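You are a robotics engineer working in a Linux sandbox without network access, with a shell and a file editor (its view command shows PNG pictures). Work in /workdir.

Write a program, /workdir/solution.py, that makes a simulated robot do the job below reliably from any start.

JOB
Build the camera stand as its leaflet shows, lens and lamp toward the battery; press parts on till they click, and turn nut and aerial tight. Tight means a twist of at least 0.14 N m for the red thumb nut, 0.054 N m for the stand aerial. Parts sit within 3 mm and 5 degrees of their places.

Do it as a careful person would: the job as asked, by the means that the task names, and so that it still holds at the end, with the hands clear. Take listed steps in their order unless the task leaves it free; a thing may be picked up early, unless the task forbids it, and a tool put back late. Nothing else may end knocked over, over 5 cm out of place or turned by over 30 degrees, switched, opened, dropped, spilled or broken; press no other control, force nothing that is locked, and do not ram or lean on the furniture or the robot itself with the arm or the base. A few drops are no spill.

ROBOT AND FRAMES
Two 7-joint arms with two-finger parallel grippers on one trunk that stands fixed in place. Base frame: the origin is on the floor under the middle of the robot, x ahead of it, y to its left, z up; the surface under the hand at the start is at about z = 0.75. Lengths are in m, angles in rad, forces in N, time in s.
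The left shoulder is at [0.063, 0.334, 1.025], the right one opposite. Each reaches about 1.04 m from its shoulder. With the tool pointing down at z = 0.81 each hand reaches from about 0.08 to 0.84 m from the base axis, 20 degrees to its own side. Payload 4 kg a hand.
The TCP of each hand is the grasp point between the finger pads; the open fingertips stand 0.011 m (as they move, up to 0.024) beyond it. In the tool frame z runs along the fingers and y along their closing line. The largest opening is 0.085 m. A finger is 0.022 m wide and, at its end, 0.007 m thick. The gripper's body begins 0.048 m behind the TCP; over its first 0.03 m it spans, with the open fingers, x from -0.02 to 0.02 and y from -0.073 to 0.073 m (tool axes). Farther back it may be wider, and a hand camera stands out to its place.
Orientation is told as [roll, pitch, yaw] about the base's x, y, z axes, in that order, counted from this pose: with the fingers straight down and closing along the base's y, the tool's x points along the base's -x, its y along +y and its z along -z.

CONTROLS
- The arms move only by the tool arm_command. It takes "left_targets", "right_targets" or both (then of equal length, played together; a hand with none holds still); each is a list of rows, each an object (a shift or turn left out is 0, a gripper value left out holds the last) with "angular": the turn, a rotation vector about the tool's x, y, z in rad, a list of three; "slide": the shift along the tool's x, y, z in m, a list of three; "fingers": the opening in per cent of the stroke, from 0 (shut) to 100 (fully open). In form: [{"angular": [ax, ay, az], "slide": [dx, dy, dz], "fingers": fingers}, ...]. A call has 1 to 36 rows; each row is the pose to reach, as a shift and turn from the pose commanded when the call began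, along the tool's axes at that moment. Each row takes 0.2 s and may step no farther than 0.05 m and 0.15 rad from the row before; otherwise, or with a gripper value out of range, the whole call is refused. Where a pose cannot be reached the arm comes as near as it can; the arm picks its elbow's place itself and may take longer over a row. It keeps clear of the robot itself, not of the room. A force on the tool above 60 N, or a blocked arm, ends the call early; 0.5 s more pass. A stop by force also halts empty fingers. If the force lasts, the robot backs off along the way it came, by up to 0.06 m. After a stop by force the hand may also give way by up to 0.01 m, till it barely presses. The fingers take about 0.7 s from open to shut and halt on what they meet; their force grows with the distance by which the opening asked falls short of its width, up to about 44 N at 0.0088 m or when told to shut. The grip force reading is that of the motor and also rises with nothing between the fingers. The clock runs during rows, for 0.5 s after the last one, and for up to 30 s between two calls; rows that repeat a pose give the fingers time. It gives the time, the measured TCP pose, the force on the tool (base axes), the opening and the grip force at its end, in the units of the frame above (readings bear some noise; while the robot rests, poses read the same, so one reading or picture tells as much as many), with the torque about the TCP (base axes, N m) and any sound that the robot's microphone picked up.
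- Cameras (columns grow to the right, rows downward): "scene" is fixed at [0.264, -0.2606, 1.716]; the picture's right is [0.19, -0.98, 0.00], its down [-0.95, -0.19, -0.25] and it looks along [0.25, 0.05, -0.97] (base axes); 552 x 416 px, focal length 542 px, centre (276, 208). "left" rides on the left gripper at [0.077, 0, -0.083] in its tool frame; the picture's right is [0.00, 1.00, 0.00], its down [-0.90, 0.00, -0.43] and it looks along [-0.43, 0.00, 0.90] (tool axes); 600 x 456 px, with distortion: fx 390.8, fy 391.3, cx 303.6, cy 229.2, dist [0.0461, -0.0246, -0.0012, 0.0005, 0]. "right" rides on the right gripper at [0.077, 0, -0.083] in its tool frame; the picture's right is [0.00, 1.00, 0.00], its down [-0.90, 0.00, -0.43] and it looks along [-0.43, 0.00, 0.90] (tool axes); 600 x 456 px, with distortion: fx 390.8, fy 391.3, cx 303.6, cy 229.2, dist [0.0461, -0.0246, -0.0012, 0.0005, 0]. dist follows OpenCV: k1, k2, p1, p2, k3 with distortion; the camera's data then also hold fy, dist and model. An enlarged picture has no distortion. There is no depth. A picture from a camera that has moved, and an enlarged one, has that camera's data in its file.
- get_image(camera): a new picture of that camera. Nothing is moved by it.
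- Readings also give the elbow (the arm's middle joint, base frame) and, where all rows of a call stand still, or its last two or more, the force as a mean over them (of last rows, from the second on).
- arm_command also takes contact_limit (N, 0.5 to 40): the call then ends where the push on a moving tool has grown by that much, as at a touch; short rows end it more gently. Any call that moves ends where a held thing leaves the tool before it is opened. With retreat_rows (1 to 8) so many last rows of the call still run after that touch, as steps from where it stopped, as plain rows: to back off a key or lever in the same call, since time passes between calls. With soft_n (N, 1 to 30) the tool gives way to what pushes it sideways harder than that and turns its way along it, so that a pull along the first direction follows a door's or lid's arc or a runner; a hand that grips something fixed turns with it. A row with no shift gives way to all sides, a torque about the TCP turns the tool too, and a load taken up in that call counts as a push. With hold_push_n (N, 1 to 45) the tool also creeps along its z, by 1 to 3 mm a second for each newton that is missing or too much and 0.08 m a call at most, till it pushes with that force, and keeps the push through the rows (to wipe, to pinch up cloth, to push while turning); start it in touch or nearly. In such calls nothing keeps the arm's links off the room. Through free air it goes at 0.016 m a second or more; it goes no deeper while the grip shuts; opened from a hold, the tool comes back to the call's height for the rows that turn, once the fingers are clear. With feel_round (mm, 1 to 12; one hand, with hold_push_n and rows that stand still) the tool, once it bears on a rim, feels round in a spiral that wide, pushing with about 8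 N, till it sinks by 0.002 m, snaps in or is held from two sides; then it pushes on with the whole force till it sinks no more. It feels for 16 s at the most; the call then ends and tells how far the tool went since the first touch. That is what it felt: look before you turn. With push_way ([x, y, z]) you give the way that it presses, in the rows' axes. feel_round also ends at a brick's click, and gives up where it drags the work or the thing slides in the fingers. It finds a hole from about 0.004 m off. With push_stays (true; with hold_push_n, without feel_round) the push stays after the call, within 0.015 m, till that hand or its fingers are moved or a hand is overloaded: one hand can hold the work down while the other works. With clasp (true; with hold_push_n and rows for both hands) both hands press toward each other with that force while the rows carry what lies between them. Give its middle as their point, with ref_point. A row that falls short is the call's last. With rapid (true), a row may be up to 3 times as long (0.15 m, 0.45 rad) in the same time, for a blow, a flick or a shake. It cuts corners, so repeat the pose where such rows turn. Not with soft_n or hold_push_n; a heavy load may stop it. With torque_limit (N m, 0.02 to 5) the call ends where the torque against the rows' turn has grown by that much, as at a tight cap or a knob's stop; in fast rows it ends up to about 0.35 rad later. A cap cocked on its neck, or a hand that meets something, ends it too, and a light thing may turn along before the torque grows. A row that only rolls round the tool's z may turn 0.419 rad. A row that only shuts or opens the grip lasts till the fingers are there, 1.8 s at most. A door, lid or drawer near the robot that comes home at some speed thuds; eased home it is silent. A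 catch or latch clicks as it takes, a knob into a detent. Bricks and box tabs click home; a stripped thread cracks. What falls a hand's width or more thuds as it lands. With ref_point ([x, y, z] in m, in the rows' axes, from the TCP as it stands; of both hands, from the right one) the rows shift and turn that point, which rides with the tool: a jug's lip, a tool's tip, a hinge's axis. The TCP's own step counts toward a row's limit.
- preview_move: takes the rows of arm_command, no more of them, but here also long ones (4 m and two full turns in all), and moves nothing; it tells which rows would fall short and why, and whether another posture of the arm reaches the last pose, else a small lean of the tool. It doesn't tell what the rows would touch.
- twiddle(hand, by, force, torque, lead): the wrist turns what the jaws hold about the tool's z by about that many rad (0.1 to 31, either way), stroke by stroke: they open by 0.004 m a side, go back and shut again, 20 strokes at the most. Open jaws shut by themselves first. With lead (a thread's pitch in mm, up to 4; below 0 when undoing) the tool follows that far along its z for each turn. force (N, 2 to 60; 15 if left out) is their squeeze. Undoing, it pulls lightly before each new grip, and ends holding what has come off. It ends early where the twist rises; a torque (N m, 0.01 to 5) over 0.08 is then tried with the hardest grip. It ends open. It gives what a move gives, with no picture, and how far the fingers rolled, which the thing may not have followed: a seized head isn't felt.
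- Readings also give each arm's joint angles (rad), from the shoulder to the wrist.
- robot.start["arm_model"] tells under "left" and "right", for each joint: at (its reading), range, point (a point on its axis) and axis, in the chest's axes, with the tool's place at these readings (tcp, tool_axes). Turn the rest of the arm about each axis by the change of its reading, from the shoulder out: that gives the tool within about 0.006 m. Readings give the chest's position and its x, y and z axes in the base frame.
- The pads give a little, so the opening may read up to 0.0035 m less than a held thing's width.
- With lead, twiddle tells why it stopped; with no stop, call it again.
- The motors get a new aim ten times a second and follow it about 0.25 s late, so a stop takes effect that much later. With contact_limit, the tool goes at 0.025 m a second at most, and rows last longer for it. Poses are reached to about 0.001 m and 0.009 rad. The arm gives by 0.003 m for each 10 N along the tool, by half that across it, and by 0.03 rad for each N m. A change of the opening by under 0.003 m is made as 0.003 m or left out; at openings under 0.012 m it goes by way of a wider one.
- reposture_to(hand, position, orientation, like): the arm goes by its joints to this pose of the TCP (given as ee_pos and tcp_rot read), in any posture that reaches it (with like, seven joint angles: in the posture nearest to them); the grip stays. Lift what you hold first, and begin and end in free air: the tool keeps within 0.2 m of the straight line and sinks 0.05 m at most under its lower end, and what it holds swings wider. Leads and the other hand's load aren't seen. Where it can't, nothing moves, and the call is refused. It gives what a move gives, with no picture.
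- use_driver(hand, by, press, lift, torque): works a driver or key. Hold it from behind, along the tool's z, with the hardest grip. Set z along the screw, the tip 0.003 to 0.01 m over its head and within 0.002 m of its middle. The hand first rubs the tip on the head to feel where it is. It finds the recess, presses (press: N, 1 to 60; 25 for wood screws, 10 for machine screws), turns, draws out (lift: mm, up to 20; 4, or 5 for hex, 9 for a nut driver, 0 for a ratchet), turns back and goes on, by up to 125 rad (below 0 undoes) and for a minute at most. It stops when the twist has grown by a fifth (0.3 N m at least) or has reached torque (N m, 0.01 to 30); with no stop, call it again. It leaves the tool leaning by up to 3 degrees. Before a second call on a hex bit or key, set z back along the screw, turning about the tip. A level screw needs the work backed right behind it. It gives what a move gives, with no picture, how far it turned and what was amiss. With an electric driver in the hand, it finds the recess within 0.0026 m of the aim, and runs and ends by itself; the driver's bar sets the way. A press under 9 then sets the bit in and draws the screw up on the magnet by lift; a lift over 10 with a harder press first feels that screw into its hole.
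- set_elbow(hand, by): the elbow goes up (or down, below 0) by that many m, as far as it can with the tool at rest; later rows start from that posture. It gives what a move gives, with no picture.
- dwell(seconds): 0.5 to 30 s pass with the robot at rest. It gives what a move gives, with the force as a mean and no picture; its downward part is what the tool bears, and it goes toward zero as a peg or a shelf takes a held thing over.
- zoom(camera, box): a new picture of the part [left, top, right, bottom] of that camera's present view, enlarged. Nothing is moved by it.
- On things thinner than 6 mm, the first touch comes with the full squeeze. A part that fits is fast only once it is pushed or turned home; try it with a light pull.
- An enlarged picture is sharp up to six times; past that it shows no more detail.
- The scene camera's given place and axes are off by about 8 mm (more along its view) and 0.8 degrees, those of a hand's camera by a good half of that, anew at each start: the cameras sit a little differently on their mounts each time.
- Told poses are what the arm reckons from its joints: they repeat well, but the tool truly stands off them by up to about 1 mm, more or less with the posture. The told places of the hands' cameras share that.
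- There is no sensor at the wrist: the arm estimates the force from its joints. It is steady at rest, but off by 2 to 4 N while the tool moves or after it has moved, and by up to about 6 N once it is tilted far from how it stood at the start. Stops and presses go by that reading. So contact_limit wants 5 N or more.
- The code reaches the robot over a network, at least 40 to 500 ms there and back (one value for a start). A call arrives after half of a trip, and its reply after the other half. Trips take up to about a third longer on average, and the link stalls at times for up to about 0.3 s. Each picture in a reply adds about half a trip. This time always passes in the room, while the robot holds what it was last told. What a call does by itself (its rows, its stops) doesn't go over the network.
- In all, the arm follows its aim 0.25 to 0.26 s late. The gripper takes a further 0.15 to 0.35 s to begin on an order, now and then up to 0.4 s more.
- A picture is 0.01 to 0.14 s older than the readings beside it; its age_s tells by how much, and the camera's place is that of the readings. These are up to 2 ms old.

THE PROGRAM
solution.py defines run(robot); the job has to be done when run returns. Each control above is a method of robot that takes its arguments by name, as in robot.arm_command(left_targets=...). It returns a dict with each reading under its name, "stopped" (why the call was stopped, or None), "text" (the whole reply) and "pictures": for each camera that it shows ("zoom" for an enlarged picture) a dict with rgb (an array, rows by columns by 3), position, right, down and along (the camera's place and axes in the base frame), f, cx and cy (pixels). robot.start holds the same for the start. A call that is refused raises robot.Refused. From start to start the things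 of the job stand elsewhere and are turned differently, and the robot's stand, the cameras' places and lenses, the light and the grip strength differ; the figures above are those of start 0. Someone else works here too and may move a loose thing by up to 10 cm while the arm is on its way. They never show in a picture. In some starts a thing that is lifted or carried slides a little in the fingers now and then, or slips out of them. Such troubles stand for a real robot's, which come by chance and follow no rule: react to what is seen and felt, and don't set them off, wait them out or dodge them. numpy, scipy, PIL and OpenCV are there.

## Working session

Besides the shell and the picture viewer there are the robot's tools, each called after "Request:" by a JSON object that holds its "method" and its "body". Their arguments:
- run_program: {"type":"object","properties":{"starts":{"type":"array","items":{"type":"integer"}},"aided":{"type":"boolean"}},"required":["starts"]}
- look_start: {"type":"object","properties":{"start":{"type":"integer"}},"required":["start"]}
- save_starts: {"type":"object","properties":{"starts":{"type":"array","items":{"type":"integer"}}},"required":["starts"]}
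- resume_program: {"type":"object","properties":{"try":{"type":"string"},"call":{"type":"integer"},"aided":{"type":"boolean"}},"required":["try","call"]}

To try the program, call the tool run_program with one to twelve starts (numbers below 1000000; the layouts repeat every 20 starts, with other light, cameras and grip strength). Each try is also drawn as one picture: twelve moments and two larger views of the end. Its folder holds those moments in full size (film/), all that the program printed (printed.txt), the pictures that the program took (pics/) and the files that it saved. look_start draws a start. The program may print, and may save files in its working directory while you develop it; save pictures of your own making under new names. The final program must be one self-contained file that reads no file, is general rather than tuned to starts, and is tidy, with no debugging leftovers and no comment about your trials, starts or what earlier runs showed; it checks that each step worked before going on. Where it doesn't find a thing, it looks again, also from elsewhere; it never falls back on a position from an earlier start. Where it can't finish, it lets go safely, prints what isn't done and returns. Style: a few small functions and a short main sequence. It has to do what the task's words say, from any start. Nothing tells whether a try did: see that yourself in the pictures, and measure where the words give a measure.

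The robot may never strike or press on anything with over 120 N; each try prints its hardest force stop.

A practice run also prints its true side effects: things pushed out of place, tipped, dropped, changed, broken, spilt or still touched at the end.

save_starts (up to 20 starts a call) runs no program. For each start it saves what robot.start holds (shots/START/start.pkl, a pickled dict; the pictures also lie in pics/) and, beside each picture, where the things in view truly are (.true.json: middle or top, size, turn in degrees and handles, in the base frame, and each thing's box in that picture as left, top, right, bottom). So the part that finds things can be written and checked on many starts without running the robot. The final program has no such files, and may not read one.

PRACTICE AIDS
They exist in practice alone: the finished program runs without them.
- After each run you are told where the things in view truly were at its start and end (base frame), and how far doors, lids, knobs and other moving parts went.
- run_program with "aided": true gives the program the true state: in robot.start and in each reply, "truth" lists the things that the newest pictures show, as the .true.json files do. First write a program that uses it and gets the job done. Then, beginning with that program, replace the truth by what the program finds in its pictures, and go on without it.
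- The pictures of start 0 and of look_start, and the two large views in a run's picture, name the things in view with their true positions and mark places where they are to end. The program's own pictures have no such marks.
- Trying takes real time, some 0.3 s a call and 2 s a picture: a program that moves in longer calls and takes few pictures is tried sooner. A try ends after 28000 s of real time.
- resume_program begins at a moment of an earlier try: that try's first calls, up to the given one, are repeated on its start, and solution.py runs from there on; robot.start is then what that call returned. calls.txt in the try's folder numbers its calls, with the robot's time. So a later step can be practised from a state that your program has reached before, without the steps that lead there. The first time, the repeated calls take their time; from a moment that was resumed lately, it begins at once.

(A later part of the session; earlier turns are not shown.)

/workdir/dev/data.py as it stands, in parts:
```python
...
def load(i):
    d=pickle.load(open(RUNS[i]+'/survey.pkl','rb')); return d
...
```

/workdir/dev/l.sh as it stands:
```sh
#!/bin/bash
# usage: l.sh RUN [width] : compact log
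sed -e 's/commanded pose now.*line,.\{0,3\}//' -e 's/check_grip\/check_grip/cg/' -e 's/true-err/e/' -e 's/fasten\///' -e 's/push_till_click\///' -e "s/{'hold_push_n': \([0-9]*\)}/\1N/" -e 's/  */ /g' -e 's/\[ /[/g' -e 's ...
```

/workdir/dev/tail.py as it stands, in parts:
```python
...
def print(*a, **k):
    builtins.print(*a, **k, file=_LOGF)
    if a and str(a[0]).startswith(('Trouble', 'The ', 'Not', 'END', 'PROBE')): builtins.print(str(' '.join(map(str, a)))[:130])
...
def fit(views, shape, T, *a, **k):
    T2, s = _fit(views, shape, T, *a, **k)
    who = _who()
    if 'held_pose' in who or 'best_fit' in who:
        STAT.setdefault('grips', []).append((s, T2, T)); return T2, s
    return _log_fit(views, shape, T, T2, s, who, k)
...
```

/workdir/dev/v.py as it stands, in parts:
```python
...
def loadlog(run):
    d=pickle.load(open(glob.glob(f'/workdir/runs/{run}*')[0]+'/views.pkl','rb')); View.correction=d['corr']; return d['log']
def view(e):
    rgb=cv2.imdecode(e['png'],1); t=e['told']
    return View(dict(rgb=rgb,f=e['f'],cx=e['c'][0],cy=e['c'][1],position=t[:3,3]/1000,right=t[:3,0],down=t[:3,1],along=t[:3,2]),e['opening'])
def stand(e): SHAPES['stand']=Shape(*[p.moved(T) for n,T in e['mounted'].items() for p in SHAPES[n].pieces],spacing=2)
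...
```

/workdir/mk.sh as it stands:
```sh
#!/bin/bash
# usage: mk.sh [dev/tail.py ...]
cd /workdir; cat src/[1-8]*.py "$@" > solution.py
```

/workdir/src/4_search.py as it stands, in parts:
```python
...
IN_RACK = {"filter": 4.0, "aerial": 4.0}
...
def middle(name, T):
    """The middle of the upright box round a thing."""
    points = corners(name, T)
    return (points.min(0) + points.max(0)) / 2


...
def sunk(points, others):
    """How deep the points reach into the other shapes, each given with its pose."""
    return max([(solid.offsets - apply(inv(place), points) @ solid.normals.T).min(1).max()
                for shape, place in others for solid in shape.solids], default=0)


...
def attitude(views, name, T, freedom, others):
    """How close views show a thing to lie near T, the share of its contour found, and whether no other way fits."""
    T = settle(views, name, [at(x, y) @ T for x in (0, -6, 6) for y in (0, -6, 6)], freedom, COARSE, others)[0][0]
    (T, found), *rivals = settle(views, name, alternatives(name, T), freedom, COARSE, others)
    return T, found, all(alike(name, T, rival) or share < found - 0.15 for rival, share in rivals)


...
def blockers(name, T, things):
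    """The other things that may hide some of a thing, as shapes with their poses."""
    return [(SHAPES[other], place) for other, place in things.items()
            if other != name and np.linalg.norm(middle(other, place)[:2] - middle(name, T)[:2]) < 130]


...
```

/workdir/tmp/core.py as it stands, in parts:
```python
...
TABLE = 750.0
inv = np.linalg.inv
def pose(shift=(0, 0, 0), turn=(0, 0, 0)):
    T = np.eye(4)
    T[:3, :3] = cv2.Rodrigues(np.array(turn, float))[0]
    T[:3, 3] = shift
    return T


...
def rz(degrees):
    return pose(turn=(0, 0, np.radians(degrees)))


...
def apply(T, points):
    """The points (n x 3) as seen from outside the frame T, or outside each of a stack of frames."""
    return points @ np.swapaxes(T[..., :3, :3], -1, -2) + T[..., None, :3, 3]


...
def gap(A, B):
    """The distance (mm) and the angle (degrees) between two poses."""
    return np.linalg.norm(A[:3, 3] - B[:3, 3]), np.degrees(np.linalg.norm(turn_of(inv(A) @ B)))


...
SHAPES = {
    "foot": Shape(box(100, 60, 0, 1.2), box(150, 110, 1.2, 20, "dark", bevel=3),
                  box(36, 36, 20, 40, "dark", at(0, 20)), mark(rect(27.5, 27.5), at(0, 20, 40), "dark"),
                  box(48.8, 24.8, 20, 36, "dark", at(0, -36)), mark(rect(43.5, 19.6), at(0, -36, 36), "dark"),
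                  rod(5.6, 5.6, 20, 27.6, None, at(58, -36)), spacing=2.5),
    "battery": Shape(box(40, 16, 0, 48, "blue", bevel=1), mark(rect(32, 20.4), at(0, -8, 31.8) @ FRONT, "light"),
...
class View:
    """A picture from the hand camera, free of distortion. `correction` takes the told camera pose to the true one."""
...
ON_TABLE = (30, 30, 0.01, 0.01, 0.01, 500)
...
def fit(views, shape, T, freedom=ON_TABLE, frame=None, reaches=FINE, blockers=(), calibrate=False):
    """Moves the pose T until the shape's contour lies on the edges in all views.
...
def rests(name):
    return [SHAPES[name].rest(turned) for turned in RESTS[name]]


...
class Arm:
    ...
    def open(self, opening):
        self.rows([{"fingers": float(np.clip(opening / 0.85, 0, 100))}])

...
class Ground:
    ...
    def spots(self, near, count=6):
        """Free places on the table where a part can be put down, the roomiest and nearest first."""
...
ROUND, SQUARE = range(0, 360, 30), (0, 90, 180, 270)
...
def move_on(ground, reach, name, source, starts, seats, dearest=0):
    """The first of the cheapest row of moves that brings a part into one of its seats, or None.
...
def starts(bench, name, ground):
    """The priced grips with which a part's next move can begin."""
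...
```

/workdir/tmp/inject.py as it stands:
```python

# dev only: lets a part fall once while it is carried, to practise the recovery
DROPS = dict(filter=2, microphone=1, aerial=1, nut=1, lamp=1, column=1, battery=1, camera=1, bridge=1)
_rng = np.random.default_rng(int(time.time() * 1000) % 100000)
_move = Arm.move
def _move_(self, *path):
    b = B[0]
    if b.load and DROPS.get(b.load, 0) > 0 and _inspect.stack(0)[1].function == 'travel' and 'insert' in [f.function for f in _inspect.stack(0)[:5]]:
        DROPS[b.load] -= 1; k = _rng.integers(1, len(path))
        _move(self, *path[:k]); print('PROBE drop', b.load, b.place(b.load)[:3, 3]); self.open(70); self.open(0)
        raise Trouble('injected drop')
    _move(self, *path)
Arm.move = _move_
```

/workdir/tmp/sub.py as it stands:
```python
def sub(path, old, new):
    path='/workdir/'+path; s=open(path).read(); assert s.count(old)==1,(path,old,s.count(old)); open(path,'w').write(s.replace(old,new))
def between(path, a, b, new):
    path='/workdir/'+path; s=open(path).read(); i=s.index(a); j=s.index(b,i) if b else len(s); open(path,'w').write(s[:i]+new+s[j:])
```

View /workdir/tmp/a.png

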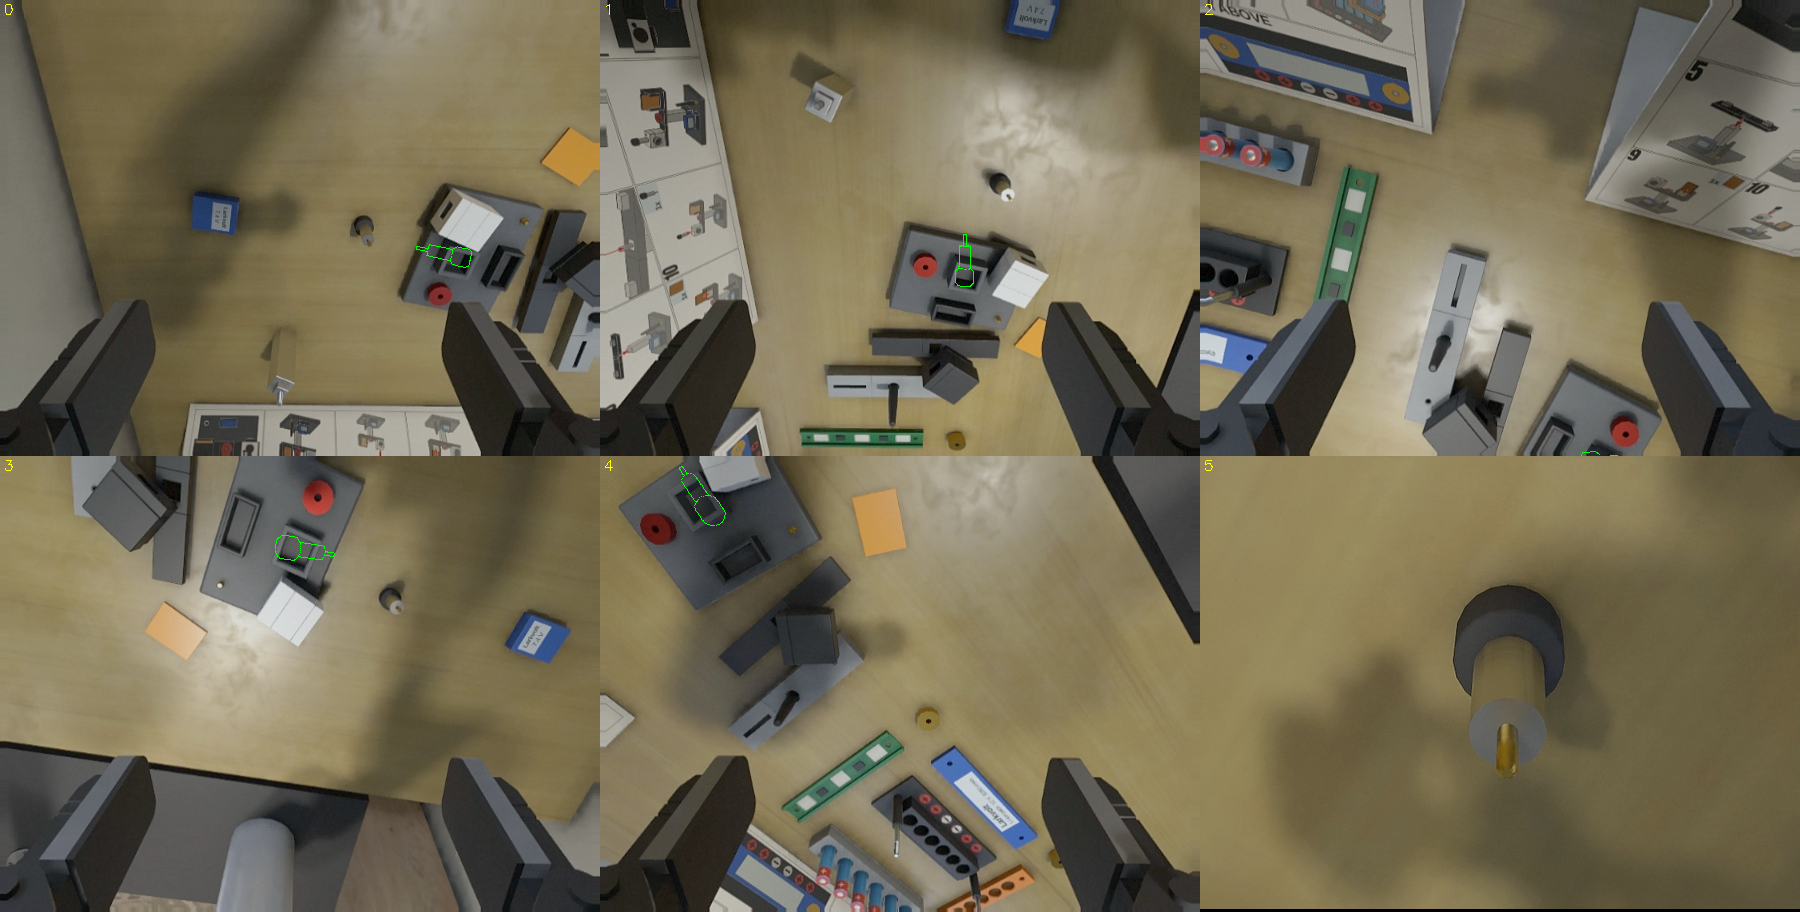

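```bash
cd /workdir/tmp && cat > ed.py <<'EOF'
from sub import *
between('src/4_search.py','def sunk(','def attitude(','''def sunk(points, others):
    """How deep each point lies within the other shapes, each given with its pose."""
    return np.max([np.zeros(len(points))] + [(solid.offsets - apply(inv(place), points) @ solid.normals.T).min(1)
                                             for shape, place in others for solid in shape.solids], axis=0)


def plausibility(name, T, others):
    """0 if a thing would lie within the table or another thing, a little under 1 if it reaches into one, else 1."""
    points = apply(T, SHAPES[name].samples[::4, :3])
    if points[:, 2].min() < TABLE - 3 or np.mean(sunk((points + middle(name, T)) / 2, others) > 0) > 0.5:
        return 0
    return 1 if sunk(points, others).max() < 4 or (name in IN_RACK and T[2, 2] > 0.99) else 0.85


def settle(views, name, guesses, freedom, reaches, others):
    """The fits of a resting thing from several guesses, the likeliest first."""
    fits = [fit(views, SHAPES[name], T, freedom, reaches=reaches, blockers=others) for T in guesses]
    return sorted([(T, found * plausibility(name, T, others)) for T, found in fits], key=lambda result: -result[1])


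''')
EOF
python3 ed.py; cat > t2.py <<'EOF'
from odd import *
L=loadlog('047_start16')
for ids in ([186,187,188],[202,203,204],[218,219,220]):
    e=L[ids[0]]; stand(e); T=L[235]['items'][0][1]
    for k in (1,2,3):
        r=attitude([view(L[i]) for i in ids[:k]],'filter',T,ON_TABLE,blockers('filter',T,e['things'])); print(k,np.array(gap(r[0],T)),r[1:])
views,fixed,View.correction=pickle.load(open('case_aerial.pkl','rb'))
print(type(views[0]),fixed.keys())
EOF
(python3 t2.py > o1.txt 2>&1 & (ONLY=microphone,nut,filter,column timeout 560 python3 odd2.py 043_start0 043_start2 043_start9 043_start12 042_start15) > o2.txt 2>&1; wait); cat o1.txt o2.txt
```

```text
1 [0.37 0.08] (np.float32(0.84059256), True)
2 [0.85 0.  ] (np.float32(0.8403205), True)
3 [0.81 0.1 ] (np.float32(0.81368417), True)
1 [0.41 0.18] (np.float32(1.0), True)
2 [0.18 0.6 ] (np.float32(0.88303), True)
3 [0.38 0.49] (np.float32(0.8120301), True)
1 [0.62 0.21] (np.float32(1.0), True)
2 [0.5  0.19] (np.float32(0.8043878), True)
3 [0.73 0.97] (np.float32(0.68126965), True)
Traceback (most recent call last):
  File "/workdir/tmp/t2.py", line 8, in <module>
    print(type(views[0]),fixed.keys())
                         ^^^^^^^^^^
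AttributeError: 'numpy.ndarray' object has no attribute 'keys'
043_start0 microphone tilt 82 t20 [1.1 0. ] close 3 [1.36 0.3 ] 0.77 True
043_start0 filter tilt 90 t8 [1.11 0.82] close 3 [ 0.88 -0.2 ] 0.96 False
043_start2 column tilt 90 t12 [ 0.93 -0.  ] close 3 [ 1.13 -0.36] 0.82 True
043_start2 microphone tilt 82 t18 [1.41 4.89] close 3 [1.12 0.31] 0.94 True
043_start2 filter tilt 76 t12 [ 1.25 28.31] close 3 [ 0.57 28.13] 0.79 False
043_start9 column tilt 0 t12 [0.73 0.  ]
043_start9 nut tilt 0 t13 [1.22 1.48] close 3 [1.05 1.15] 0.94 True
043_start9 filter tilt 90 t11 [1.24 0.  ] close 3 [0.8  0.07] 1.00 False
043_start9 microphone tilt 180 t23 [ 0.92 -0.  ] close 3 [ 0.57 -0.2 ] 0.96 True
043_start12 nut tilt 0 t6 [1.45 0.  ] close 3 [1.57 2.27] 0.76 True
043_start12 column tilt 107 t35 [2.74 0.23] close 3 [2.09 0.34] 0.88 True
042_start15 column tilt 73 t26 [1.33 0.79]
```

```bash
cd /workdir && cat dev/resume.py; grep -n "^== \|^-- mark" runs/047_start17/log.txt | cut -c1-60 | grep -B1 "bridge\|filter"; cat > tmp/inject2.py <<'EOF'

# dev only: first lays a part on the table in an odd way, to practise getting it upright again
LAY = dict(bridge=1, filter=1)
_plan = plan
def plan(bench, name, *without):
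    if name in LAY:
        ground = bench.ground(name); g = starts(bench, name, ground)
        seats = [s @ rz(y) @ rests(name)[LAY[name]] for s in ground.spots(np.array([450, -300]), 3) for y in ROUND]
        m = move_on(ground, bench.reach, name, bench.place(name), g, seats)
        if m.final: del LAY[name]; print('PROBE laying', name)
        return m._replace(final=False)
    return _plan(bench, name, *without)
EOF
```

```text
# usage: resume.py RUN MARK  -> builds solution.py that goes on from that mark; prints the call number
import sys,glob,pickle,base64,zlib,os
run=glob.glob(f'/workdir/runs/{sys.argv[1]}*')[0]; d=pickle.load(open(run+'/views.pkl','rb')); t,mark=d['marks'][int(sys.argv[2])]
start=dict(d['start']); import numpy as np
start['pictures']={k:{**v,'rgb':np.zeros_like(v['rgb'])} for k,v in start['pictures'].items()}
blob=base64.b64encode(zlib.compress(pickle.dumps(dict(start=start,mark=mark))))
open('/workdir/tmp/resume_head.py','w').write(f"\nimport pickle,zlib,base64\nRESUME=pickle.loads(zlib.decompress(base64.b64decode({blob!r})))\n")
os.system('cd /workdir; ./mk.sh tmp/resume_head.py dev/tail.py '+' '.join(sys.argv[3:]))
calls=[l.split() for l in open(run+'/calls.txt') if l.split() and l.split()[0].isdigit()]
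print(os.path.basename(run),'t',t,[' '.join(c) for c in calls if abs(float(c[1])-t)<0.35])
53:-- mark 8 t384.8 real 569
55:== bridge t388 MOUNT price 2.2 grip 30/48 *0 slant 0 0 [ 
--
128:-- mark 19 t862.9 real 1262
132:== filter t885 MOUNT price 2.3 grip 42/60 *0 slant 0 0 [
```

```bash
cd /workdir && sed -i "s/ or 'best_fit' in who//" dev/tail.py && cat > tmp/inject3.py <<'EOF'

# dev only: choose a few parts to drop
for _n in _rng.permutation(list(DROPS))[:6]: DROPS[_n] = 0
for _n in ('bridge', 'filter', 'battery'): DROPS[_n] = 0
DROPS[_rng.choice(['nut', 'camera', 'lamp', 'microphone'])] = 1
EOF
./mk.sh dev/tail.py tmp/inject2.py tmp/inject.py tmp/inject3.py; python3 -c "import solution; print(solution.DROPS)"
```

```text
{'filter': 0, 'microphone': 0, 'aerial': 0, 'nut': 1, 'lamp': 0, 'column': 0, 'battery': 0, 'camera': 1, 'bridge': 0}
```

Request:
{"method": "run_program", "body": {"starts": [37,38], "aided": true}}

```text
start 37: the program ran to its end; ended at 2109 s after 946 calls; force stops 0; side effects: none; picture: runs/048_start37/film.png
truly, at the start (base frame, m): stand foot middle [0.478, -0.266, 0.77], turned -91.0 degrees; stand bridge middle [0.581, -0.317, 0.759], turned -87.0 degrees; lamp filter middle [0.615, -0.075, 0.781], turned 0.0 degrees; stand battery middle [0.687, -0.347, 0.758], turned -104.0 degrees; stand aerial middle [0.555, -0.075, 0.791], turned -90.0 degrees; stand column middle [0.588, -0.435, 0.805], turned -87.0 degrees; red thumb nut middle [0.641, -0.219, 0.757], turned 64.0 degrees; stand camera middle [0.379, -0.032, 0.768], turned -20.0 degrees; stand lamp middle [0.696, -0.126, 0.766], turned 71.0 degrees; plug-in microphone middle [0.587, -0.144, 0.758], turned -48.0 degrees; thumb nut middle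 [0.46, 0.05, 0.757], turned -90.0 degrees; pack cover middle [0.48, 0.2, 0.754], turned -90.0 degrees; contact board middle [0.605, 0.05, 0.754], turned 0.0 degrees; pack base middle [0.565, 0.2, 0.8], turned -90.0 degrees; battery cell middle [0.69, 0.119, 0.786], turned -90.0 degrees; battery cell middle [0.69, 0.152, 0.786], turned -90.0 degrees
truly, at the end (base frame, m): stand foot middle [0.477, -0.267, 0.77], turned -91.0 degrees; stand bridge middle [0.497, -0.268, 0.865], turned -92.0 degrees; lamp filter middle [0.615, -0.075, 0.781], turned 0.0 degrees; stand battery middle [0.441, -0.266, 0.795], turned 90.0 degrees; stand aerial middle [0.44, -0.324, 0.808], turned -38.0 degrees; stand column middle [0.497, -0.267, 0.825], turned -91.0 degrees; red thumb nut middle [0.497, -0.267, 0.872], turned 66.0 degrees; stand camera middle [0.379, -0.08, 0.774], turned 30.0 degrees; stand lamp middle [0.696, -0.126, 0.766], turned 71.0 degrees; plug-in microphone middle [0.587, -0.144, 0.758], turned -48.0 degrees; cell spacer middle [0.605, 0.35, 0.755], turned 0.0 degrees; pack cover middle [0.48, 0.2, 0.754], turned -90.0 degrees; pack base middle [0.565, 0.2, 0.8], turned -90.0 degrees
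Trouble: the arm was stopped (stopped in row 14 (right hand): the held thing left the tool; the commanded pose is now the measured
PROBE laying bridge
Trouble: the arm fell short of its aim.
Trouble: the arm fell short of its aim.
Trouble: the arm fell short of its aim.
Trouble: the arm fell short of its aim.
Trouble: the arm fell short of its aim.
Trouble: the arm fell short of its aim.
Trouble: the arm fell short of its aim.
Trouble: the arm fell short of its aim.
Trouble: the arm fell short of its aim.
Trouble: the arm fell short of its aim.
Trouble: the arm fell short of its aim.
Trouble: the arm fell short of its aim.
Trouble: the arm fell short of its aim.
Trouble: the arm fell short of its aim.
Trouble: the arm fell short of its aim.
Trouble: the arm fell short of its aim.
Trouble: the arm fell short of its aim.
Trouble: the arm fell short of its aim.
Trouble: the arm fell short of its aim.
Trouble: the arm fell short of its aim.
Trouble: the arm fell short of its aim.
Trouble: the arm fell short of its aim.
Trouble: the arm fell short of its aim.
Trouble: the arm fell short of its aim.
Trouble: the arm fell short of its aim.
Trouble: the arm fell short of its aim.
Trouble: the arm fell short of its aim.
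Trouble: the arm fell short of its aim.
Trouble: the arm fell short of its aim.
Not done: camera, lamp, filter, microphone.
END t 2109.1 elbow 136 calls 753 pics 75 real 2562

start 38: the program ran to its end; ended at 1311 s after 427 calls; force stops 0; side effects: cam aerial is still touched; picture: runs/048_start38/film.png
truly, at the start (base frame, m): stand foot middle [0.431, -0.33, 0.77], turned -112.0 degrees; stand bridge middle [0.497, -0.519, 0.759], turned -1.0 degrees; lamp filter middle [0.615, -0.075, 0.781], turned 0.0 degrees; stand battery middle [0.625, -0.412, 0.758], turned 77.0 degrees; stand aerial middle [0.555, -0.075, 0.791], turned -90.0 degrees; stand column middle [0.561, -0.337, 0.805], turned -56.0 degrees; red thumb nut middle [0.576, -0.212, 0.757], turned 19.0 degrees; stand camera middle [0.397, -0.142, 0.768], turned -104.0 degrees; stand lamp middle [0.662, -0.502, 0.766], turned 32.0 degrees; plug-in microphone middle [0.543, -0.018, 0.758], turned -69.0 degrees; thumb nut middle [0.46, 0.05, 0.757], turned -90.0 degrees; pack cover middle [0.48, 0.2, 0.754], turned -90.0 degrees; contact board middle [0.605, 0.05, 0.754], turned 0.0 degrees; pack base middle [0.565, 0.2, 0.8], turned -90.0 degrees; camera stand leaflet middle [0.847, -0.334, 0.883], turned -91.0 degrees
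truly, at the end (base frame, m): stand foot middle [0.431, -0.332, 0.77], turned -110.0 degrees; stand bridge middle [0.497, -0.519, 0.759], turned -1.0 degrees; lamp filter middle [0.615, -0.075, 0.781], turned 0.0 degrees; stand battery middle [0.398, -0.32, 0.794], turned -110.0 degrees; stand aerial middle [0.377, -0.373, 0.987], turned -60.0 degrees; stand column middle [0.561, -0.337, 0.805], turned -56.0 degrees; red thumb nut middle [0.576, -0.212, 0.757], turned 19.0 degrees; stand camera middle [0.397, -0.142, 0.768], turned -104.0 degrees; stand lamp middle [0.662, -0.502, 0.766], turned 32.0 degrees; plug-in microphone middle [0.543, -0.018, 0.759], turned -69.0 degrees; cell spacer middle [0.605, 0.35, 0.755], turned 0.0 degrees; pack cover middle [0.48, 0.2, 0.754], turned -90.0 degrees; pack base middle [0.565, 0.2, 0.8], turned -90.0 degrees
PROBE drop aerial [ 374.2 -370.5  829.3]
Trouble: injected drop.
Trouble: the aerial does not come off.
Trouble: the aerial does not come off.
Trouble: the aerial does not come off.
Trouble: the aerial does not come off.
Trouble: the arm was stopped (the elbow would come too near the wall).
Trouble: the arm was stopped (the elbow would come too near the wall).
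Trouble: the arm was stopped (the elbow would come too near the wall).
Trouble: the arm was stopped (the elbow would come too near the wall).
Trouble: the arm was stopped (the elbow would come too near the wall).
Trouble: the arm was stopped (the elbow would come too near the wall).
Trouble: the arm was stopped (the elbow would come too near the wall).
Trouble: the arm was stopped (the elbow would come too near the wall).
Trouble: the arm was stopped (the elbow would come too near the wall).
Trouble: the arm was stopped (the elbow would come too near the wall).
Trouble: the arm was stopped (the elbow would come too near the wall).
Trouble: the arm was stopped (the elbow would come too near the wall).
Trouble: the arm was stopped (the elbow would come too near the wall).
Trouble: the arm was stopped (the elbow would come too near the wall).
Trouble: the arm was stopped (the elbow would come too near the wall).
Trouble: the arm was stopped (the elbow would come too near the wall).
Trouble: the arm was stopped (the elbow would come too near the wall).
Trouble: the arm was stopped (the elbow would come too near the wall).
Trouble: the arm was stopped (the elbow would come too near the wall).
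Trouble: the arm was stopped (the elbow would come too near the wall).
Trouble: the arm was stopped (the elbow would come too near the wall).
Trouble: the arm was stopped (the elbow would come too near the wall).
Trouble: the arm was stopped (the elbow would come too near the wall).
Trouble: the arm was stopped (the elbow would come too near the wall).
Trouble: the arm was stopped (the elbow would come too near the wall).
Trouble: the arm was stopped (the elbow would come too near the wall).
Not done: aerial, column, bridge, nut, camera, lamp, filter, microphone.
END t 1310.7 elbow 50 calls 343 pics 95 real 1648
```

```bash
cd /workdir && dev/l.sh 048_start37 210 | awk '/bridge/{f=1} f' | grep -v "^-- mark" | head -75
```

```text
 inspect#48 bridge 1 [0.94, 0.94, 0.94, 0.94] [0.2 0.1] up [-0. 0. 1.]
== bridge t531 move price 33.4 grip 30/48 *0 slant 0 0 [580.1 -317.5 750.] -> [640. -400. 750.]
 see#49 take/sight bridge [0.1 0.2 0.] [0. 0. -0.1] 0.86 e [-0.8 -0.6 0.3] 
 see#50 put_down/cg bridge [-0.1 -0. 0.2] [0. -0.1 -0.2] 0.88 e [-1.4 -0.5 0.1] apart 0.4
 t553 put_down/feel z -0.5 F [0. 0.9 0.9] w 30.1 row 11: touch 
== bridge t556 move price 27.5 grip 30/48 *0 slant 55 -35 [640. -400. 750.] -> [600. -330.6 832.]
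 see#51 take/sight bridge [0.4 1.8 0.] [0. -0. -0.1] 0.89 e [-0.2 -0.4 0.4] 
 see#52 put_down/cg bridge [0.4 -0.2 -0.7] [0. -0.2 -0.3] 0.95 e [-1.4 1. -0.6] apart 0.6
 t582 put_down/feel z -0.1 F [0.6 2.4 0.2] w 30.1 row 11: touch 
PROBE laying bridge
== bridge t585 move price 16.3 grip 30/48 *0 slant 55 -35 [600. -330.6 832.] -> [600. -340. 768.7]
 see#53 take/sight bridge [-0. 0.1 1.1] [0.4 0. 0.] 0.91 e [-1. -1.1 0.] 
 see#54 put_down/cg bridge [-0.2 0.2 -1.2] [0. 0.4 -0.] 0.92 e [-1.2 0.1 0.4] apart 1.8
 SLID [-0.6 -0.2 -1.1] [-0. -0.4 -0.] found 0.92 0.92 True
 t612 put_down/feel z 0.2 F [2.7 2.6 0.8] w 30.1 row 10: touch 
== bridge t615 move price 18.6 grip 30/48 *0 slant -35 55 [600. -340. 768.7] -> [600. -330.6 832.]
 see#55 take/sight bridge [0.3 -0.5 -0.] [-0. 0. -0.] 0.97 e [-1.5 0.3 0.4] 
 see#56 put_down/cg bridge [-0.7 0.2 0.] [0. 0.1 0.] 0.97 e [-0.5 -0.5 0.6] apart 0.6
 t639 put_down/feel z 0.0 F [-2.6 -1.2 3.] w 30.1 row 10: touch 
== bridge t641 move price 7.3 grip 30/48 *0 slant -35 55 [600. -330.6 832.] -> [640. -400. 750.]
 see#57 take/sight bridge [0. -0.4 -0.9] [0.3 -0. -0.] 0.92 e [-1.4 0.9 -0.] 
 see#58 put_down/cg bridge [0.1 -0.2 -0.1] [-0. 0.1 -0.2] 0.94 e [-0.5 0. 0.1] apart 0.5
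 t671 put_down/feel z 0.3 F [-2.2 -1.2 1.9] w 30.1 row 11: touch 
== bridge t674 MOUNT price 0.9 grip 30/48 *0 slant 0 0 [640. -400. 750.] -> [496.2 -267.9 855.]
 see#59 take/sight bridge [-0. 0.3 0.] [0. 0. -0.1] 0.85 e [-0.7 0. 0.4] 
 see#60 insert foot [-0. -0.9 0.] [0. -0. -0.8] 0.52 e [-1.6 -0.4 -0.] 
 see#61 insert column [0. 0. 0.] [-0. -0. 0.] 0.0 e [-1.6 -1.1 -0.5] 
 see#62 insert/cg bridge [-0.4 0.2 0.1] [0. 0.5 -0.1] 0.95 e [-0.5 0. -0.] apart 1.0
 t696 insert/feel [-0.3 0.8 -0.1] F [0. 1. 2.9] w 30.1 row 18: touch 
 see#63 sight foot [-0.7 0.9 0.] [0. -0. 0.8] 0.88 e [-0.7 0.2 -0.] 
 see#64 sight bridge [0.8 -0.4 0.] [-0. 0. -0.8] 0.79 e [-1.1 -0. -0.7] 
 inspect#65 nut 1 [1.0, 0.99, 0.99, 0.47] [0.4 8.6] up [0. -0. 1.]
== nut t707 MOUNT price 1.4 grip 26/44 *0 slant 0 0 [640.2 -219.5 750.] -> [496.3 -267.3 865.]
 see#66 take/sight nut [0.3 0.3 0.] [-0. -0. 0.3] 0.98 e [-0.6 -0.8 0.] 
 see#67 insert foot [0.6 0.3 -0.] [0. -0. -0.] 0.9 e [-0.4 -0.4 -0.] 
 see#68 insert column [-0.5 -0. 0.] [0. 0. 1.8] 0.97 e [-0.5 -0.4 -0.5] 
 see#69 insert/cg nut [-1.2 0.1 0.] [0. -0.7 -0.] 0.97 e [-0.4 0.4 0.5] apart 1.3
 SLID [1.2 0.1 -0.] [-0. -0.7 0.] found 0.97 0.97 True
 t734 insert/feel [-0.3 -0. 6.3] F [1.7 1.1 1.3] w 24.8 row 10: touch 
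 t801 screw/twiddle {'torque': 0.35} [-0.5 -1.3 5.] F [1.4 -0.1 1.9] w 38.1 17.802 
 t861 screw/twiddle {'torque': 0.35} [-0.6 -1.9 4.6] F [-0.3 1.4 1.] w 38.1 12.566 
 t914 screw/twiddle {'torque': 0.35} [1.6 0.4 4.3] F [0.6 0. 0.6] w 38.1 7.348 the twist at the wrist rose to the torque asked for 
 t926 screw/twiddle {'torque': 0.35} [1.7 0.6 4.4] F [1.3 -0.8 1.5] w 38.1 0.017 the twist at the wrist rose to the torque asked for 
 see#70 sight foot [-0.5 -0.1 0.] [-0. 0. 0.] 0.68 e [-0.5 0.1 -0.] 
 see#71 sight nut [0.4 -0.2 0.] [-0. 0. -0.7] 0.86 e [-0.7 -0.3 -0.] 
 inspect#72 camera 1 [0.97, 0.97, 0.97, 0.97] [0.8 0.1] up [-0. 1. 0.]
== camera t936 move price 10.6 grip 42/60 *0 slant -35 55 [386.6 -10.5 772.] -> [378.2 -77. 750.]
 !travel take [362.7 -76.7 835.4] [0.7 0.3] q [-4.5 9.1 -12. 24.4 -10.2 -4.4 -12.1] model [3.5 4.9 -0. 24.4 -19.8 5. -3.4]
 see#73 take/sight camera [-0.8 -0. 0.] [0. 0.2 -0.] 0.97 e [-1.3 -0.8 0.5] 
 !travel put_down [373.3 -68.4 818.3] [1.6 0.2] q [7.9 11.3 -7.1 15.9 -20.4 -17.6 1.2] model [13.8 10. 3.1 15.8 5.1 12.5 -25.1]
 see#74 put_down/cg camera [-0. 0.5 -0.3] [0.3 -0. -0.] 0.94 e [0. 0.3 0.4] apart 0.6
 t967 put_down/feel z 0.4 F [-1.4 -0.3 2.9] w 42.0 row 10: touch 
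== camera t970 MOUNT price 1.7 grip 42/60 *0 slant 0 0 [378.2 -77. 750.] -> [498.2 -210.1 865.]
 !travel take [378.2 -77. 859.4] [5.1 11.8] q [0.4 16. -20.7 19. -17.1 -20.5 30.6] model [6.7 4.8 0. 19. -0. 7.6 14.2]
Trouble: the arm fell short of its aim.
 t986 travel/move [363.1 -221.4 951.7] F [1.2 1.1 -0.6] w 59.8 
 !travel take_stock/survey/look_from [341.7 -474.3 1080.] [0.9 0.3] q [-17.3 2.9 -15.7 17.1 -28.5 -14.4 1.2] model [8.9 1.7 15.4 17.3 -1.7 14.1 -24.6]
 !travel take_stock/survey/look_from [542.3 -473.9 1080.] [1.4 0.3] q [-8.1 7. -11.7 11.2 -25. -16.8 0.1] model [-0.3 5. 4.5 11.3 -2.1 15.6 -25.3]
 t1003 travel/move [540.6 -468.4 1079.9] F [1.8 0.7 0.4] w 84.7 
 !travel take_stock/survey/look_from [537.4 -460.6 1080.] [0.8 0.1] q [-6.9 5.6 -7.9 11.5 -27.6 -15.8 15.5] model [-2.6 4.5 0. 11.6 0. 15.3 -13.1]
 t1011 travel/move [662.8 -436.6 1056.] F [1.4 2.1 0.2] w 84.7 
 !travel take_stock/survey/look_from [663.5 -437. 1050.] [0.4 0.3] q [-7. 6.8 -10.1 12.4 -24.6 -11.8 27.9] model [-1.9 5. -0. 12.5 -0.4 10.5 1.1]
 !travel take_stock/survey/look_from [660. -152. 1050.] [6.4 21.3] q [2.5 8.5 -1.1 5.3 -30.6 -17.6 -30.6] model [3. 5.3 -0. 11.9 0.1 10.7 -0.4]
Trouble: the arm fell short of its aim.
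 t1032 travel/move [481.6 -339.7 1070.5] F [-1.7 1.5 -0.1] w 84.7 
 !travel take_stock/survey/look_from [346.9 -476.3 1080.] [0.7 0.3] q [-14. 0.9 -10. 17. -30.6 -13.9 3.8] model [8.2 1.7 14.7 17.2 -1.8 14.1 -24.6]
 !travel take_stock/survey/look_from [549. -480.6 1080.] [0.7 0.3] q [-7.3 6.3 -9. 10.8 -26.6 -16.3 1.4] model [-0.6 5.2 4.4 10.9 -2.1 15.7 -25.2]
 !travel take_stock/survey/look_from [536.1 -478.4 1080.] [0.7 0.3] q [-8.5 7.2 -12.3 11.3 -24.6 -17. 13.8] model [-2.9 4.6 -0. 11.5 0. 15.3 -12.8]
 t1051 travel/move [668.9 -433.3 1055.2] F [-0.2 1. 0.1] w 84.7 
 !travel take_stock/survey/look_from [668.8 -432.9 1050.] [0.8 0.2] q [-6.4 6.5 -9.1 12.2 -25.4 -11.6 28.4] model [-1.8 5.1 -0. 12.3 -0.3 10.6 1.]
 !travel take_stock/survey/look_from [663.5 -170.8 1050.] [4.8 20.7] q [2.2 8.5 -1.2 5.5 -30.5 -17.5 -30.6] model [2.6 5.3 -0. 11.9 0. 10.7 -0.]
Trouble: the arm fell short of its aim.
 t1073 travel/move [477.9 -348.3 1070.1] F [1. 1.8 -0.2] w 84.7 
 !travel take_stock/survey/look_from [337.7 -477.2 1080.] [0.9 0.3] q [-15.5 0.9 -11.4 17.1 -30.5 -14. 4.] model [9. 1.7 15.8 17.3 -1.7 14.1 -24.4]
 !travel take_stock/survey/look_from [530.2 -468.1 1080.] [0.6 0.4] q [-7.9 6. -9.9 11.7 -26.6 -16.1 0.9] model [-0. 4.7 4.8 11.8 -2.1 15.4 -25.3]
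```

```bash
cd /workdir && dev/l.sh 048_start38 210 | awk '/== aerial/{f=1} f' | head -100 | grep -v "check_seat/seated column"
```

```text
== aerial t194 MOUNT price 2.5 grip 13/31 *0 slant 0 0 [554.4 -75.2 754.] -> [375.1 -370.6 770.]
 see#24 take/sight aerial [0.3 0.6 -0.] [-0. 0. -5.] 0.91 e [-0. -0.6 0.3] 
PROBE drop aerial [374.2 -370.5 829.3]
 !travel insert [375. -371. 852.8] [26.8 0.2] q [-3.5 2.9 -2.6 21.6 1.1 7. 12.1] model [-1.2 3.3 -0. 22.1 -0. 6. 13.1]
Trouble: injected drop.
-- mark 6 t221.3 real 273
 see#25 take_stock/survey/check_seat/seated aerial [0. 0.4 3.5] [-0.2 -0.3 0.7] 0.81 e [-1.4 0.8 -0.2] 
 survey t268 # [27] wall -687.5 missing [] moved {} off {}
-- mark 7 t268.2 real 352
== aerial t268 MOUNT price 1.9 grip 13/31 *0 slant 0 0 [374.1 -370.1 773.5] -> [374.1 -370.1 770.]
 see#37 take/sight foot [0.9 0. -0.] [-0. 0. 0.4] 0.72 e [-2.2 -0.5 -0.] 
 see#38 take/sight aerial [-0.4 0.3 -0.] [0. -0. 14.9] 0.93 e [-1.5 -0. -0.2] 
 t352 take/unscrew/twiddle {'torque': 0.22} [374.3 -371.8 824.2] F [0.3 -0.2 -0.5] w 18.8 -3.037 the twist at the wrist rose to the torque asked for 
 t366 take/unscrew/twiddle {'torque': 0.11} [374.2 -371.6 824.2] F [-0.5 0.7 -0.3] w 18.8 -0.035 the twist at the wrist rose to the torque asked for 
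 t379 take/unscrew/twiddle {'torque': 0.11} [374.3 -371.6 824.2] F [-0.1 -0.3 0.8] w 18.8 -0.035 the twist at the wrist rose to the torque asked for 
 t392 take/unscrew/twiddle {'torque': 0.11} [374.3 -371.8 824.1] F [-0.7 0.6 0.1] w 18.8 -0.14 the twist at the wrist rose to the torque asked for 
 t406 take/unscrew/twiddle {'torque': 0.11} [374.2 -371.6 824.3] F [-1. 0.3 0.2] w 18.8 -0.035 the twist at the wrist rose to the torque asked for 
 t419 take/unscrew/twiddle {'torque': 0.11} [374.1 -371.5 824.2] F [-0.2 0.9 -0.8] w 18.8 -0.157 the twist at the wrist rose to the torque asked for 
 t432 take/unscrew/twiddle {'torque': 0.11} [373.9 -371.5 824.2] F [0.5 1. 0.] w 18.8 -0.035 the twist at the wrist rose to the torque asked for 
 t446 take/unscrew/twiddle {'torque': 0.11} [374.4 -371.7 824.2] F [0. 0.2 0.] w 18.8 -0.035 the twist at the wrist rose to the torque asked for 
Trouble: the aerial does not come off.
-- mark 8 t447.4 real 573
 t449 travel/move [374.7 -371.5 824.3] F [-0.9 0.4 -0.3] w 18.8 
 see#39 take_stock/survey/check_seat/seated aerial [0.9 -0.1 -0.4] [-0.3 -0.6 1.2] 0.77 e [-1.6 0.8 -0.6] 
 survey t499 # [41] wall -687.5 missing [] moved {} off {}
-- mark 9 t499.0 real 651
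== aerial t499 MOUNT price 2.2 grip 13/31 *0 slant 0 0 [374.5 -369.7 773.1] -> [374.1 -370. 770.]
 see#51 take/sight foot [0.4 0.6 -0.] [0. -0. 0.] 0.64 e [-1.5 -0.1 -0.] 
 see#52 take/sight aerial [0.2 -0.3 0.] [-0. -0. 2.2] 0.95 e [-1.5 0.7 -0.6] 
 t579 take/unscrew/twiddle {'torque': 0.22} [374.3 -371.7 823.9] F [-0.1 0.4 -0.8] w 18.8 -5.533 the twist at the wrist rose to the torque asked for 
 t592 take/unscrew/twiddle {'torque': 0.11} [374. -372. 823.9] F [-0.9 1.2 -0.4] w 18.8 -0.035 the twist at the wrist rose to the torque asked for 
 t606 take/unscrew/twiddle {'torque': 0.11} [374.1 -371.8 823.9] F [-0.1 1. -0.3] w 18.8 -0.157 the twist at the wrist rose to the torque asked for 
 t619 take/unscrew/twiddle {'torque': 0.11} [374.1 -371.7 823.9] F [-0.7 -0.4 -1.3] w 18.8 -0.035 the twist at the wrist rose to the torque asked for 
 t632 take/unscrew/twiddle {'torque': 0.11} [374.1 -371.9 823.9] F [0.2 0.2 -1.] w 18.8 -0.035 the twist at the wrist rose to the torque asked for 
 t645 take/unscrew/twiddle {'torque': 0.11} [374.2 -372.2 824.] F [-0.8 0.6 -0.4] w 18.8 -0.052 the twist at the wrist rose to the torque asked for 
 t658 take/unscrew/twiddle {'torque': 0.11} [374.6 -372.4 823.9] F [-0.4 1.1 0.2] w 18.8 -0.035 the twist at the wrist rose to the torque asked for 
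 t671 take/unscrew/twiddle {'torque': 0.11} [374.8 -372.4 823.9] F [-0.6 -0.5 0.1] w 18.8 -0.035 the twist at the wrist rose to the torque asked for 
Trouble: the aerial does not come off.
-- mark 10 t672.6 real 854
 t674 travel/move [375.1 -372.2 824.1] F [-1.3 0.9 0.3] w 18.8 
 see#53 take_stock/survey/check_seat/seated aerial [0.1 0.3 0.7] [-0.1 0.2 1.3] 0.83 e [-0.5 1. 0.2] 
 survey t722 # [55] wall -687.5 missing [] moved {} off {}
-- mark 11 t722.1 real 929
== aerial t722 MOUNT price 2.4 grip 13/31 *0 slant 0 0 [374.2 -369.6 773.8] -> [374.2 -369.9 770.]
 see#65 take/sight foot [1.2 -0. -0.] [-0. -0. 0.6] 0.58 e [-2.2 -0.7 0.] 
 see#66 take/sight aerial [-0.4 -0.2 -0.] [-0. -0. 12.7] 0.93 e [-0.8 0.1 0.2] 
 t805 take/unscrew/twiddle {'torque': 0.22} [375. -371.9 823.9] F [0.6 1.5 -0.7] w 18.8 -2.217 the twist at the wrist rose to the torque asked for 
 t817 take/unscrew/twiddle {'torque': 0.11} [375. -371.9 825.2] F [0.3 -0.6 -0.7] w 18.8 -0.035 the twist at the wrist rose to the torque asked for 
 t831 take/unscrew/twiddle {'torque': 0.11} [374.8 -371.8 825.1] F [-0.7 -0.1 0.3] w 18.8 -0.035 the twist at the wrist rose to the torque asked for 
 t844 take/unscrew/twiddle {'torque': 0.11} [374.7 -371.8 825.1] F [-0.6 0.3 -0.1] w 18.8 -0.035 the twist at the wrist rose to the torque asked for 
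 t858 take/unscrew/twiddle {'torque': 0.11} [374.6 -372. 824.9] F [-0.1 0.3 0.] w 18.8 -0.035 the twist at the wrist rose to the torque asked for 
 t871 take/unscrew/twiddle {'torque': 0.11} [374.6 -372.1 824.9] F [0.7 0.1 -0.6] w 18.8 -0.157 the twist at the wrist rose to the torque asked for 
 t884 take/unscrew/twiddle {'torque': 0.11} [374.5 -372.2 824.9] F [0.2 2.1 0.] w 18.8 -0.035 the twist at the wrist rose to the torque asked for 
 t898 take/unscrew/twiddle {'torque': 0.11} [374.6 -372.3 824.9] F [-0.9 0.6 -0.7] w 18.8 -0.052 the twist at the wrist rose to the torque asked for 
Trouble: the aerial does not come off.
-- mark 12 t899.1 real 1147
 see#67 take_stock/survey/check_seat/seated aerial [0.5 0.7 0.2] [0.1 -0.2 0.4] 0.74 e [-1.1 1.2 0.4] 
 survey t950 # [69] wall -687.5 missing [] moved {} off {'lamp': 3}
-- mark 13 t950.8 real 1224
== aerial t950 MOUNT price 2.3 grip 13/31 *0 slant 0 0 [374.4 -370.1 774.] -> [374.5 -370.9 770.]
 see#79 take/sight foot [0.7 0.5 -0.] [-0. -0. -0.8] 0.64 e [-1.7 0.1 0.] 
 see#80 take/sight aerial [0.8 1. -0.] [-0. -0. 9.6] 0.95 e [-1.3 0.7 0.4] 
 t1034 take/unscrew/twiddle {'torque': 0.22} [374.2 -372.3 824.8] F [-0.2 1. -0.7] w 18.8 -5.515 the twist at the wrist rose to the torque asked for 
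 t1047 take/unscrew/twiddle {'torque': 0.11} [374.1 -372.4 824.8] F [0.2 -0.6 -1.1] w 18.8 -0.035 the twist at the wrist rose to the torque asked for 
 t1061 take/unscrew/twiddle {'torque': 0.11} [374.1 -372.5 824.9] F [0.2 -0.5 0.4] w 18.8 -0.157 the twist at the wrist rose to the torque asked for 
 t1074 take/unscrew/twiddle {'torque': 0.11} [374.4 -372.3 824.9] F [-0.1 0.6 -0.9] w 18.8 -0.157 the twist at the wrist rose to the torque asked for 
 t1087 take/unscrew/twiddle {'torque': 0.11} [374.4 -372.2 824.9] F [0.3 0.7 0.4] w 18.8 -0.035 the twist at the wrist rose to the torque asked for 
 t1101 take/unscrew/twiddle {'torque': 0.11} [374.5 -371.8 824.8] F [0. 0.7 -0.5] w 18.8 -0.035 the twist at the wrist rose to the torque asked for 
 t1114 take/unscrew/twiddle {'torque': 0.11} [374.4 -372. 824.8] F [-1.4 0. -0.9] w 18.8 -0.157 the twist at the wrist rose to the torque asked for 
 t1127 take/unscrew/twiddle {'torque': 0.11} [374.3 -372.2 824.8] F [-1.4 -0.5 0.5] w 18.8 -0.035 the twist at the wrist rose to the torque asked for 
Trouble: the aerial does not come off.
-- mark 14 t1128.7 real 1425
 see#81 take_stock/survey/check_seat/seated aerial [-0.2 -0.2 -0.2] [-0.3 -0.1 1.4] 0.78 e [-1.3 0.5 0.1] 
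 survey t1177 # [83] wall -687.5 missing [] moved {} off {'lamp': 3}
-- mark 15 t1177.2 real 1489
== aerial t1177 MOUNT price 2.4 grip 13/31 *0 slant 0 0 [374.6 -370.7 773.8] -> [373.9 -370.3 770.]
 see#93 take/sight foot [0.6 0.2 -0.] [-0. -0. 0.5] 0.71 e [-1.1 0.5 -0.] 
 see#94 take/sight aerial [0.1 -0.7 -0.] [-0. 0. -1.3] 0.94 e [-1.8 -0.6 0.1] 
 !elbow 50 [377.2 -371.7 831.7] [-1. 1. -1.5 2.2 1.2 1.2 2.9]
 t1228 take/unscrew/twiddle {'torque': 0.22} [377.2 -371.7 831.7] F [0.6 -0.3 -1.3] w 12.3 -5.411 it has come off its thread and is still held 
 t1229 take/lift_off/feel [2.3 4.5 11.5] F [0.3 1.6 -1.2] w 12.3 
 t1231 take/lift_off/feel [-0.7 2.8 14.5] F [0.7 0.7 -1.4] w 12.3 
 !elbow 110 [377.2 -372. 839.9] [-1. 0.8 -1.3 2.2 1. 1. 3.1]
 !elbow 110 [377. -372. 840.3] [-1. 0.8 -1.3 2.2 1. 1. 3.1]
 t1233 take/lift_off/feel [0.5 3. 19.4] F [-0.1 1.1 -1.1] w 12.3 
 t1235 take/lift_off/feel [-0.5 3.9 23.7] F [1.4 1.3 -1.2] w 12.3 
 !elbow 103 [376.8 -371.8 844.1] [-1. 0.8 -1.3 2.2 1. 1. 3.1]
 !elbow 103 [376.8 -371.7 844.1] [-1. 0.8 -1.3 2.2 1. 1. 3.1]
 t1237 travel/move [-0.4 2.8 23.2] F [0.4 0.7 -0.4] w 12.3 
 !elbow 82 [376.5 -371.9 882.6] [-1.1 0.8 -1.5 2.1 0.9 1.2 3.1]
 !elbow 82 [376.6 -371.8 883.] [-1.1 0.8 -1.5 2.1 0.9 1.2 3.1]
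 t1239 travel/move z 82.0 F [1. 0.7 -1.] w 12.3 
 !travel insert [373.9 -370.2 853.5] [29.6 49.4] q [-10.5 8.5 -15.2 21.3 9.5 11.8 30.6] model [-1.1 3.3 -0. 22.1 0. 6. -13.2]
Trouble: the arm was stopped (the elbow would come too near the wall).
-- mark 16 t1239.2 real 1554
```

```bash
cd /workdir; cat dev/exp_common.py tmp/e1.py | head -50; grep -n "^== \|^-- mark\|twiddle" runs/047_start18/log.txt | cut -c1-150 | sed -n '8,20p'
```

```text
def tr(*names):
    out = []
    for n in names:
        t = TRUTH[TN[n]]; out.append('%s %s yaw %s tilt %s z %s' % (n, np.array(t['centre']) * 1000, t['yaw'], t['tilt'], t['foot_top_z']))
    return ' | '.join(out)
def probe(bench, x, top, forces=(4, 10), y=0, opening=0, turn=90):
    arm = bench.arm
    tool = bench.place('bridge') @ at(x, y, top + fingertip(opening)) @ rz(turn) @ DOWN
    if bench.reach.room([tool])[0] < 0.05: tool = tool @ rz(180)
    bench.travel(at(z=35) @ tool); arm.open(opening); arm.move(at(z=10) @ tool)
    arm.feel(at(z=-10) @ tool, stride=2, limit=6)
    for f in forces:
        arm.push(f); arm.picture()
        print('PROBE x', x, 'F', f, 'dz %.1f' % (arm.tool[2, 3] - tool[2, 3]), tr('bridge', 'column'))
    arm.push(2); arm.rise(45); arm.picture(); print('  after', tr('bridge', 'nut'))
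def step(bench):
    experiment(bench); bench.done = 99
def experiment(bench):
    arm = bench.arm
    probe(bench, -58, 18.7, forces=(4, 20)); probe(bench, 58, 18.7, forces=(4, 20))
    print('now level it and turn the nut again')
    probe(bench, -25, 10, forces=(3,))
    grip = [g for g, p in takings(bench.ground('nut'), bench.reach, 'nut', bench.place('nut'), mounted=True)][0]
    tool = bench.place('nut') @ grip.pose
    arm.open(grip.opening); bench.travel(tool @ BACK_OFF); arm.move(tool); arm.trim(tool)
    for tq in (0.35, 0.7, 1.0):
        arm.twiddle(3, 1.0, tq); arm.picture(); print('NUT', tq, tr('nut', 'bridge', 'foot'))
    arm.move(arm.tool @ BACK_OFF)
    probe(bench, -58, 18.7, forces=(4, 20)); probe(bench, 58, 18.7, forces=(4, 20))
26:-- mark 4 t184.2 real 310
27:-- mark 5 t186.6 real 313
29:== aerial t191 MOUNT price 2.4 grip 13/31 *0 slant 0 0 [555.6 -75.6 754. ] -> [ 376.  -371.5  770. ]
34:-- mark 6 t215.9 real 346
35:   t280 fasten/screw/twiddle {'torque': 0.11} [1.  0.4 1. ] F [ 0.5 -0.4 -0.5] w 18.7 17.802  
36:   t303 fasten/screw/twiddle {'torque': 0.11} [0.9 0.  1.7] F [ 0.2 -1.7 -1. ] w 18.7 0.716 the twist at the wrist rose to the torque asked for 
37:   t315 fasten/screw/twiddle {'torque': 0.11} [1.  0.2 1.8] F [ 1.6 -0.9  0.3] w 18.7 0.035 the twist at the wrist rose to the torque asked for 
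40:-- mark 7 t320.8 real 477
42:== column t323 MOUNT price 0.7 grip 24/42 *0 slant 0 0 [ 560.5 -337.5  750. ] -> [ 448.9 -338.3  770. ]
47:-- mark 8 t347.5 real 509
53:-- mark 9 t360.9 real 532
55:== bridge t365 MOUNT price 2.2 grip 30/48 *0 slant 0 0 [ 497.4 -519.6  750. ] -> [ 449.  -338.3  855. ]
61:-- mark 10 t389.9 real 572
```

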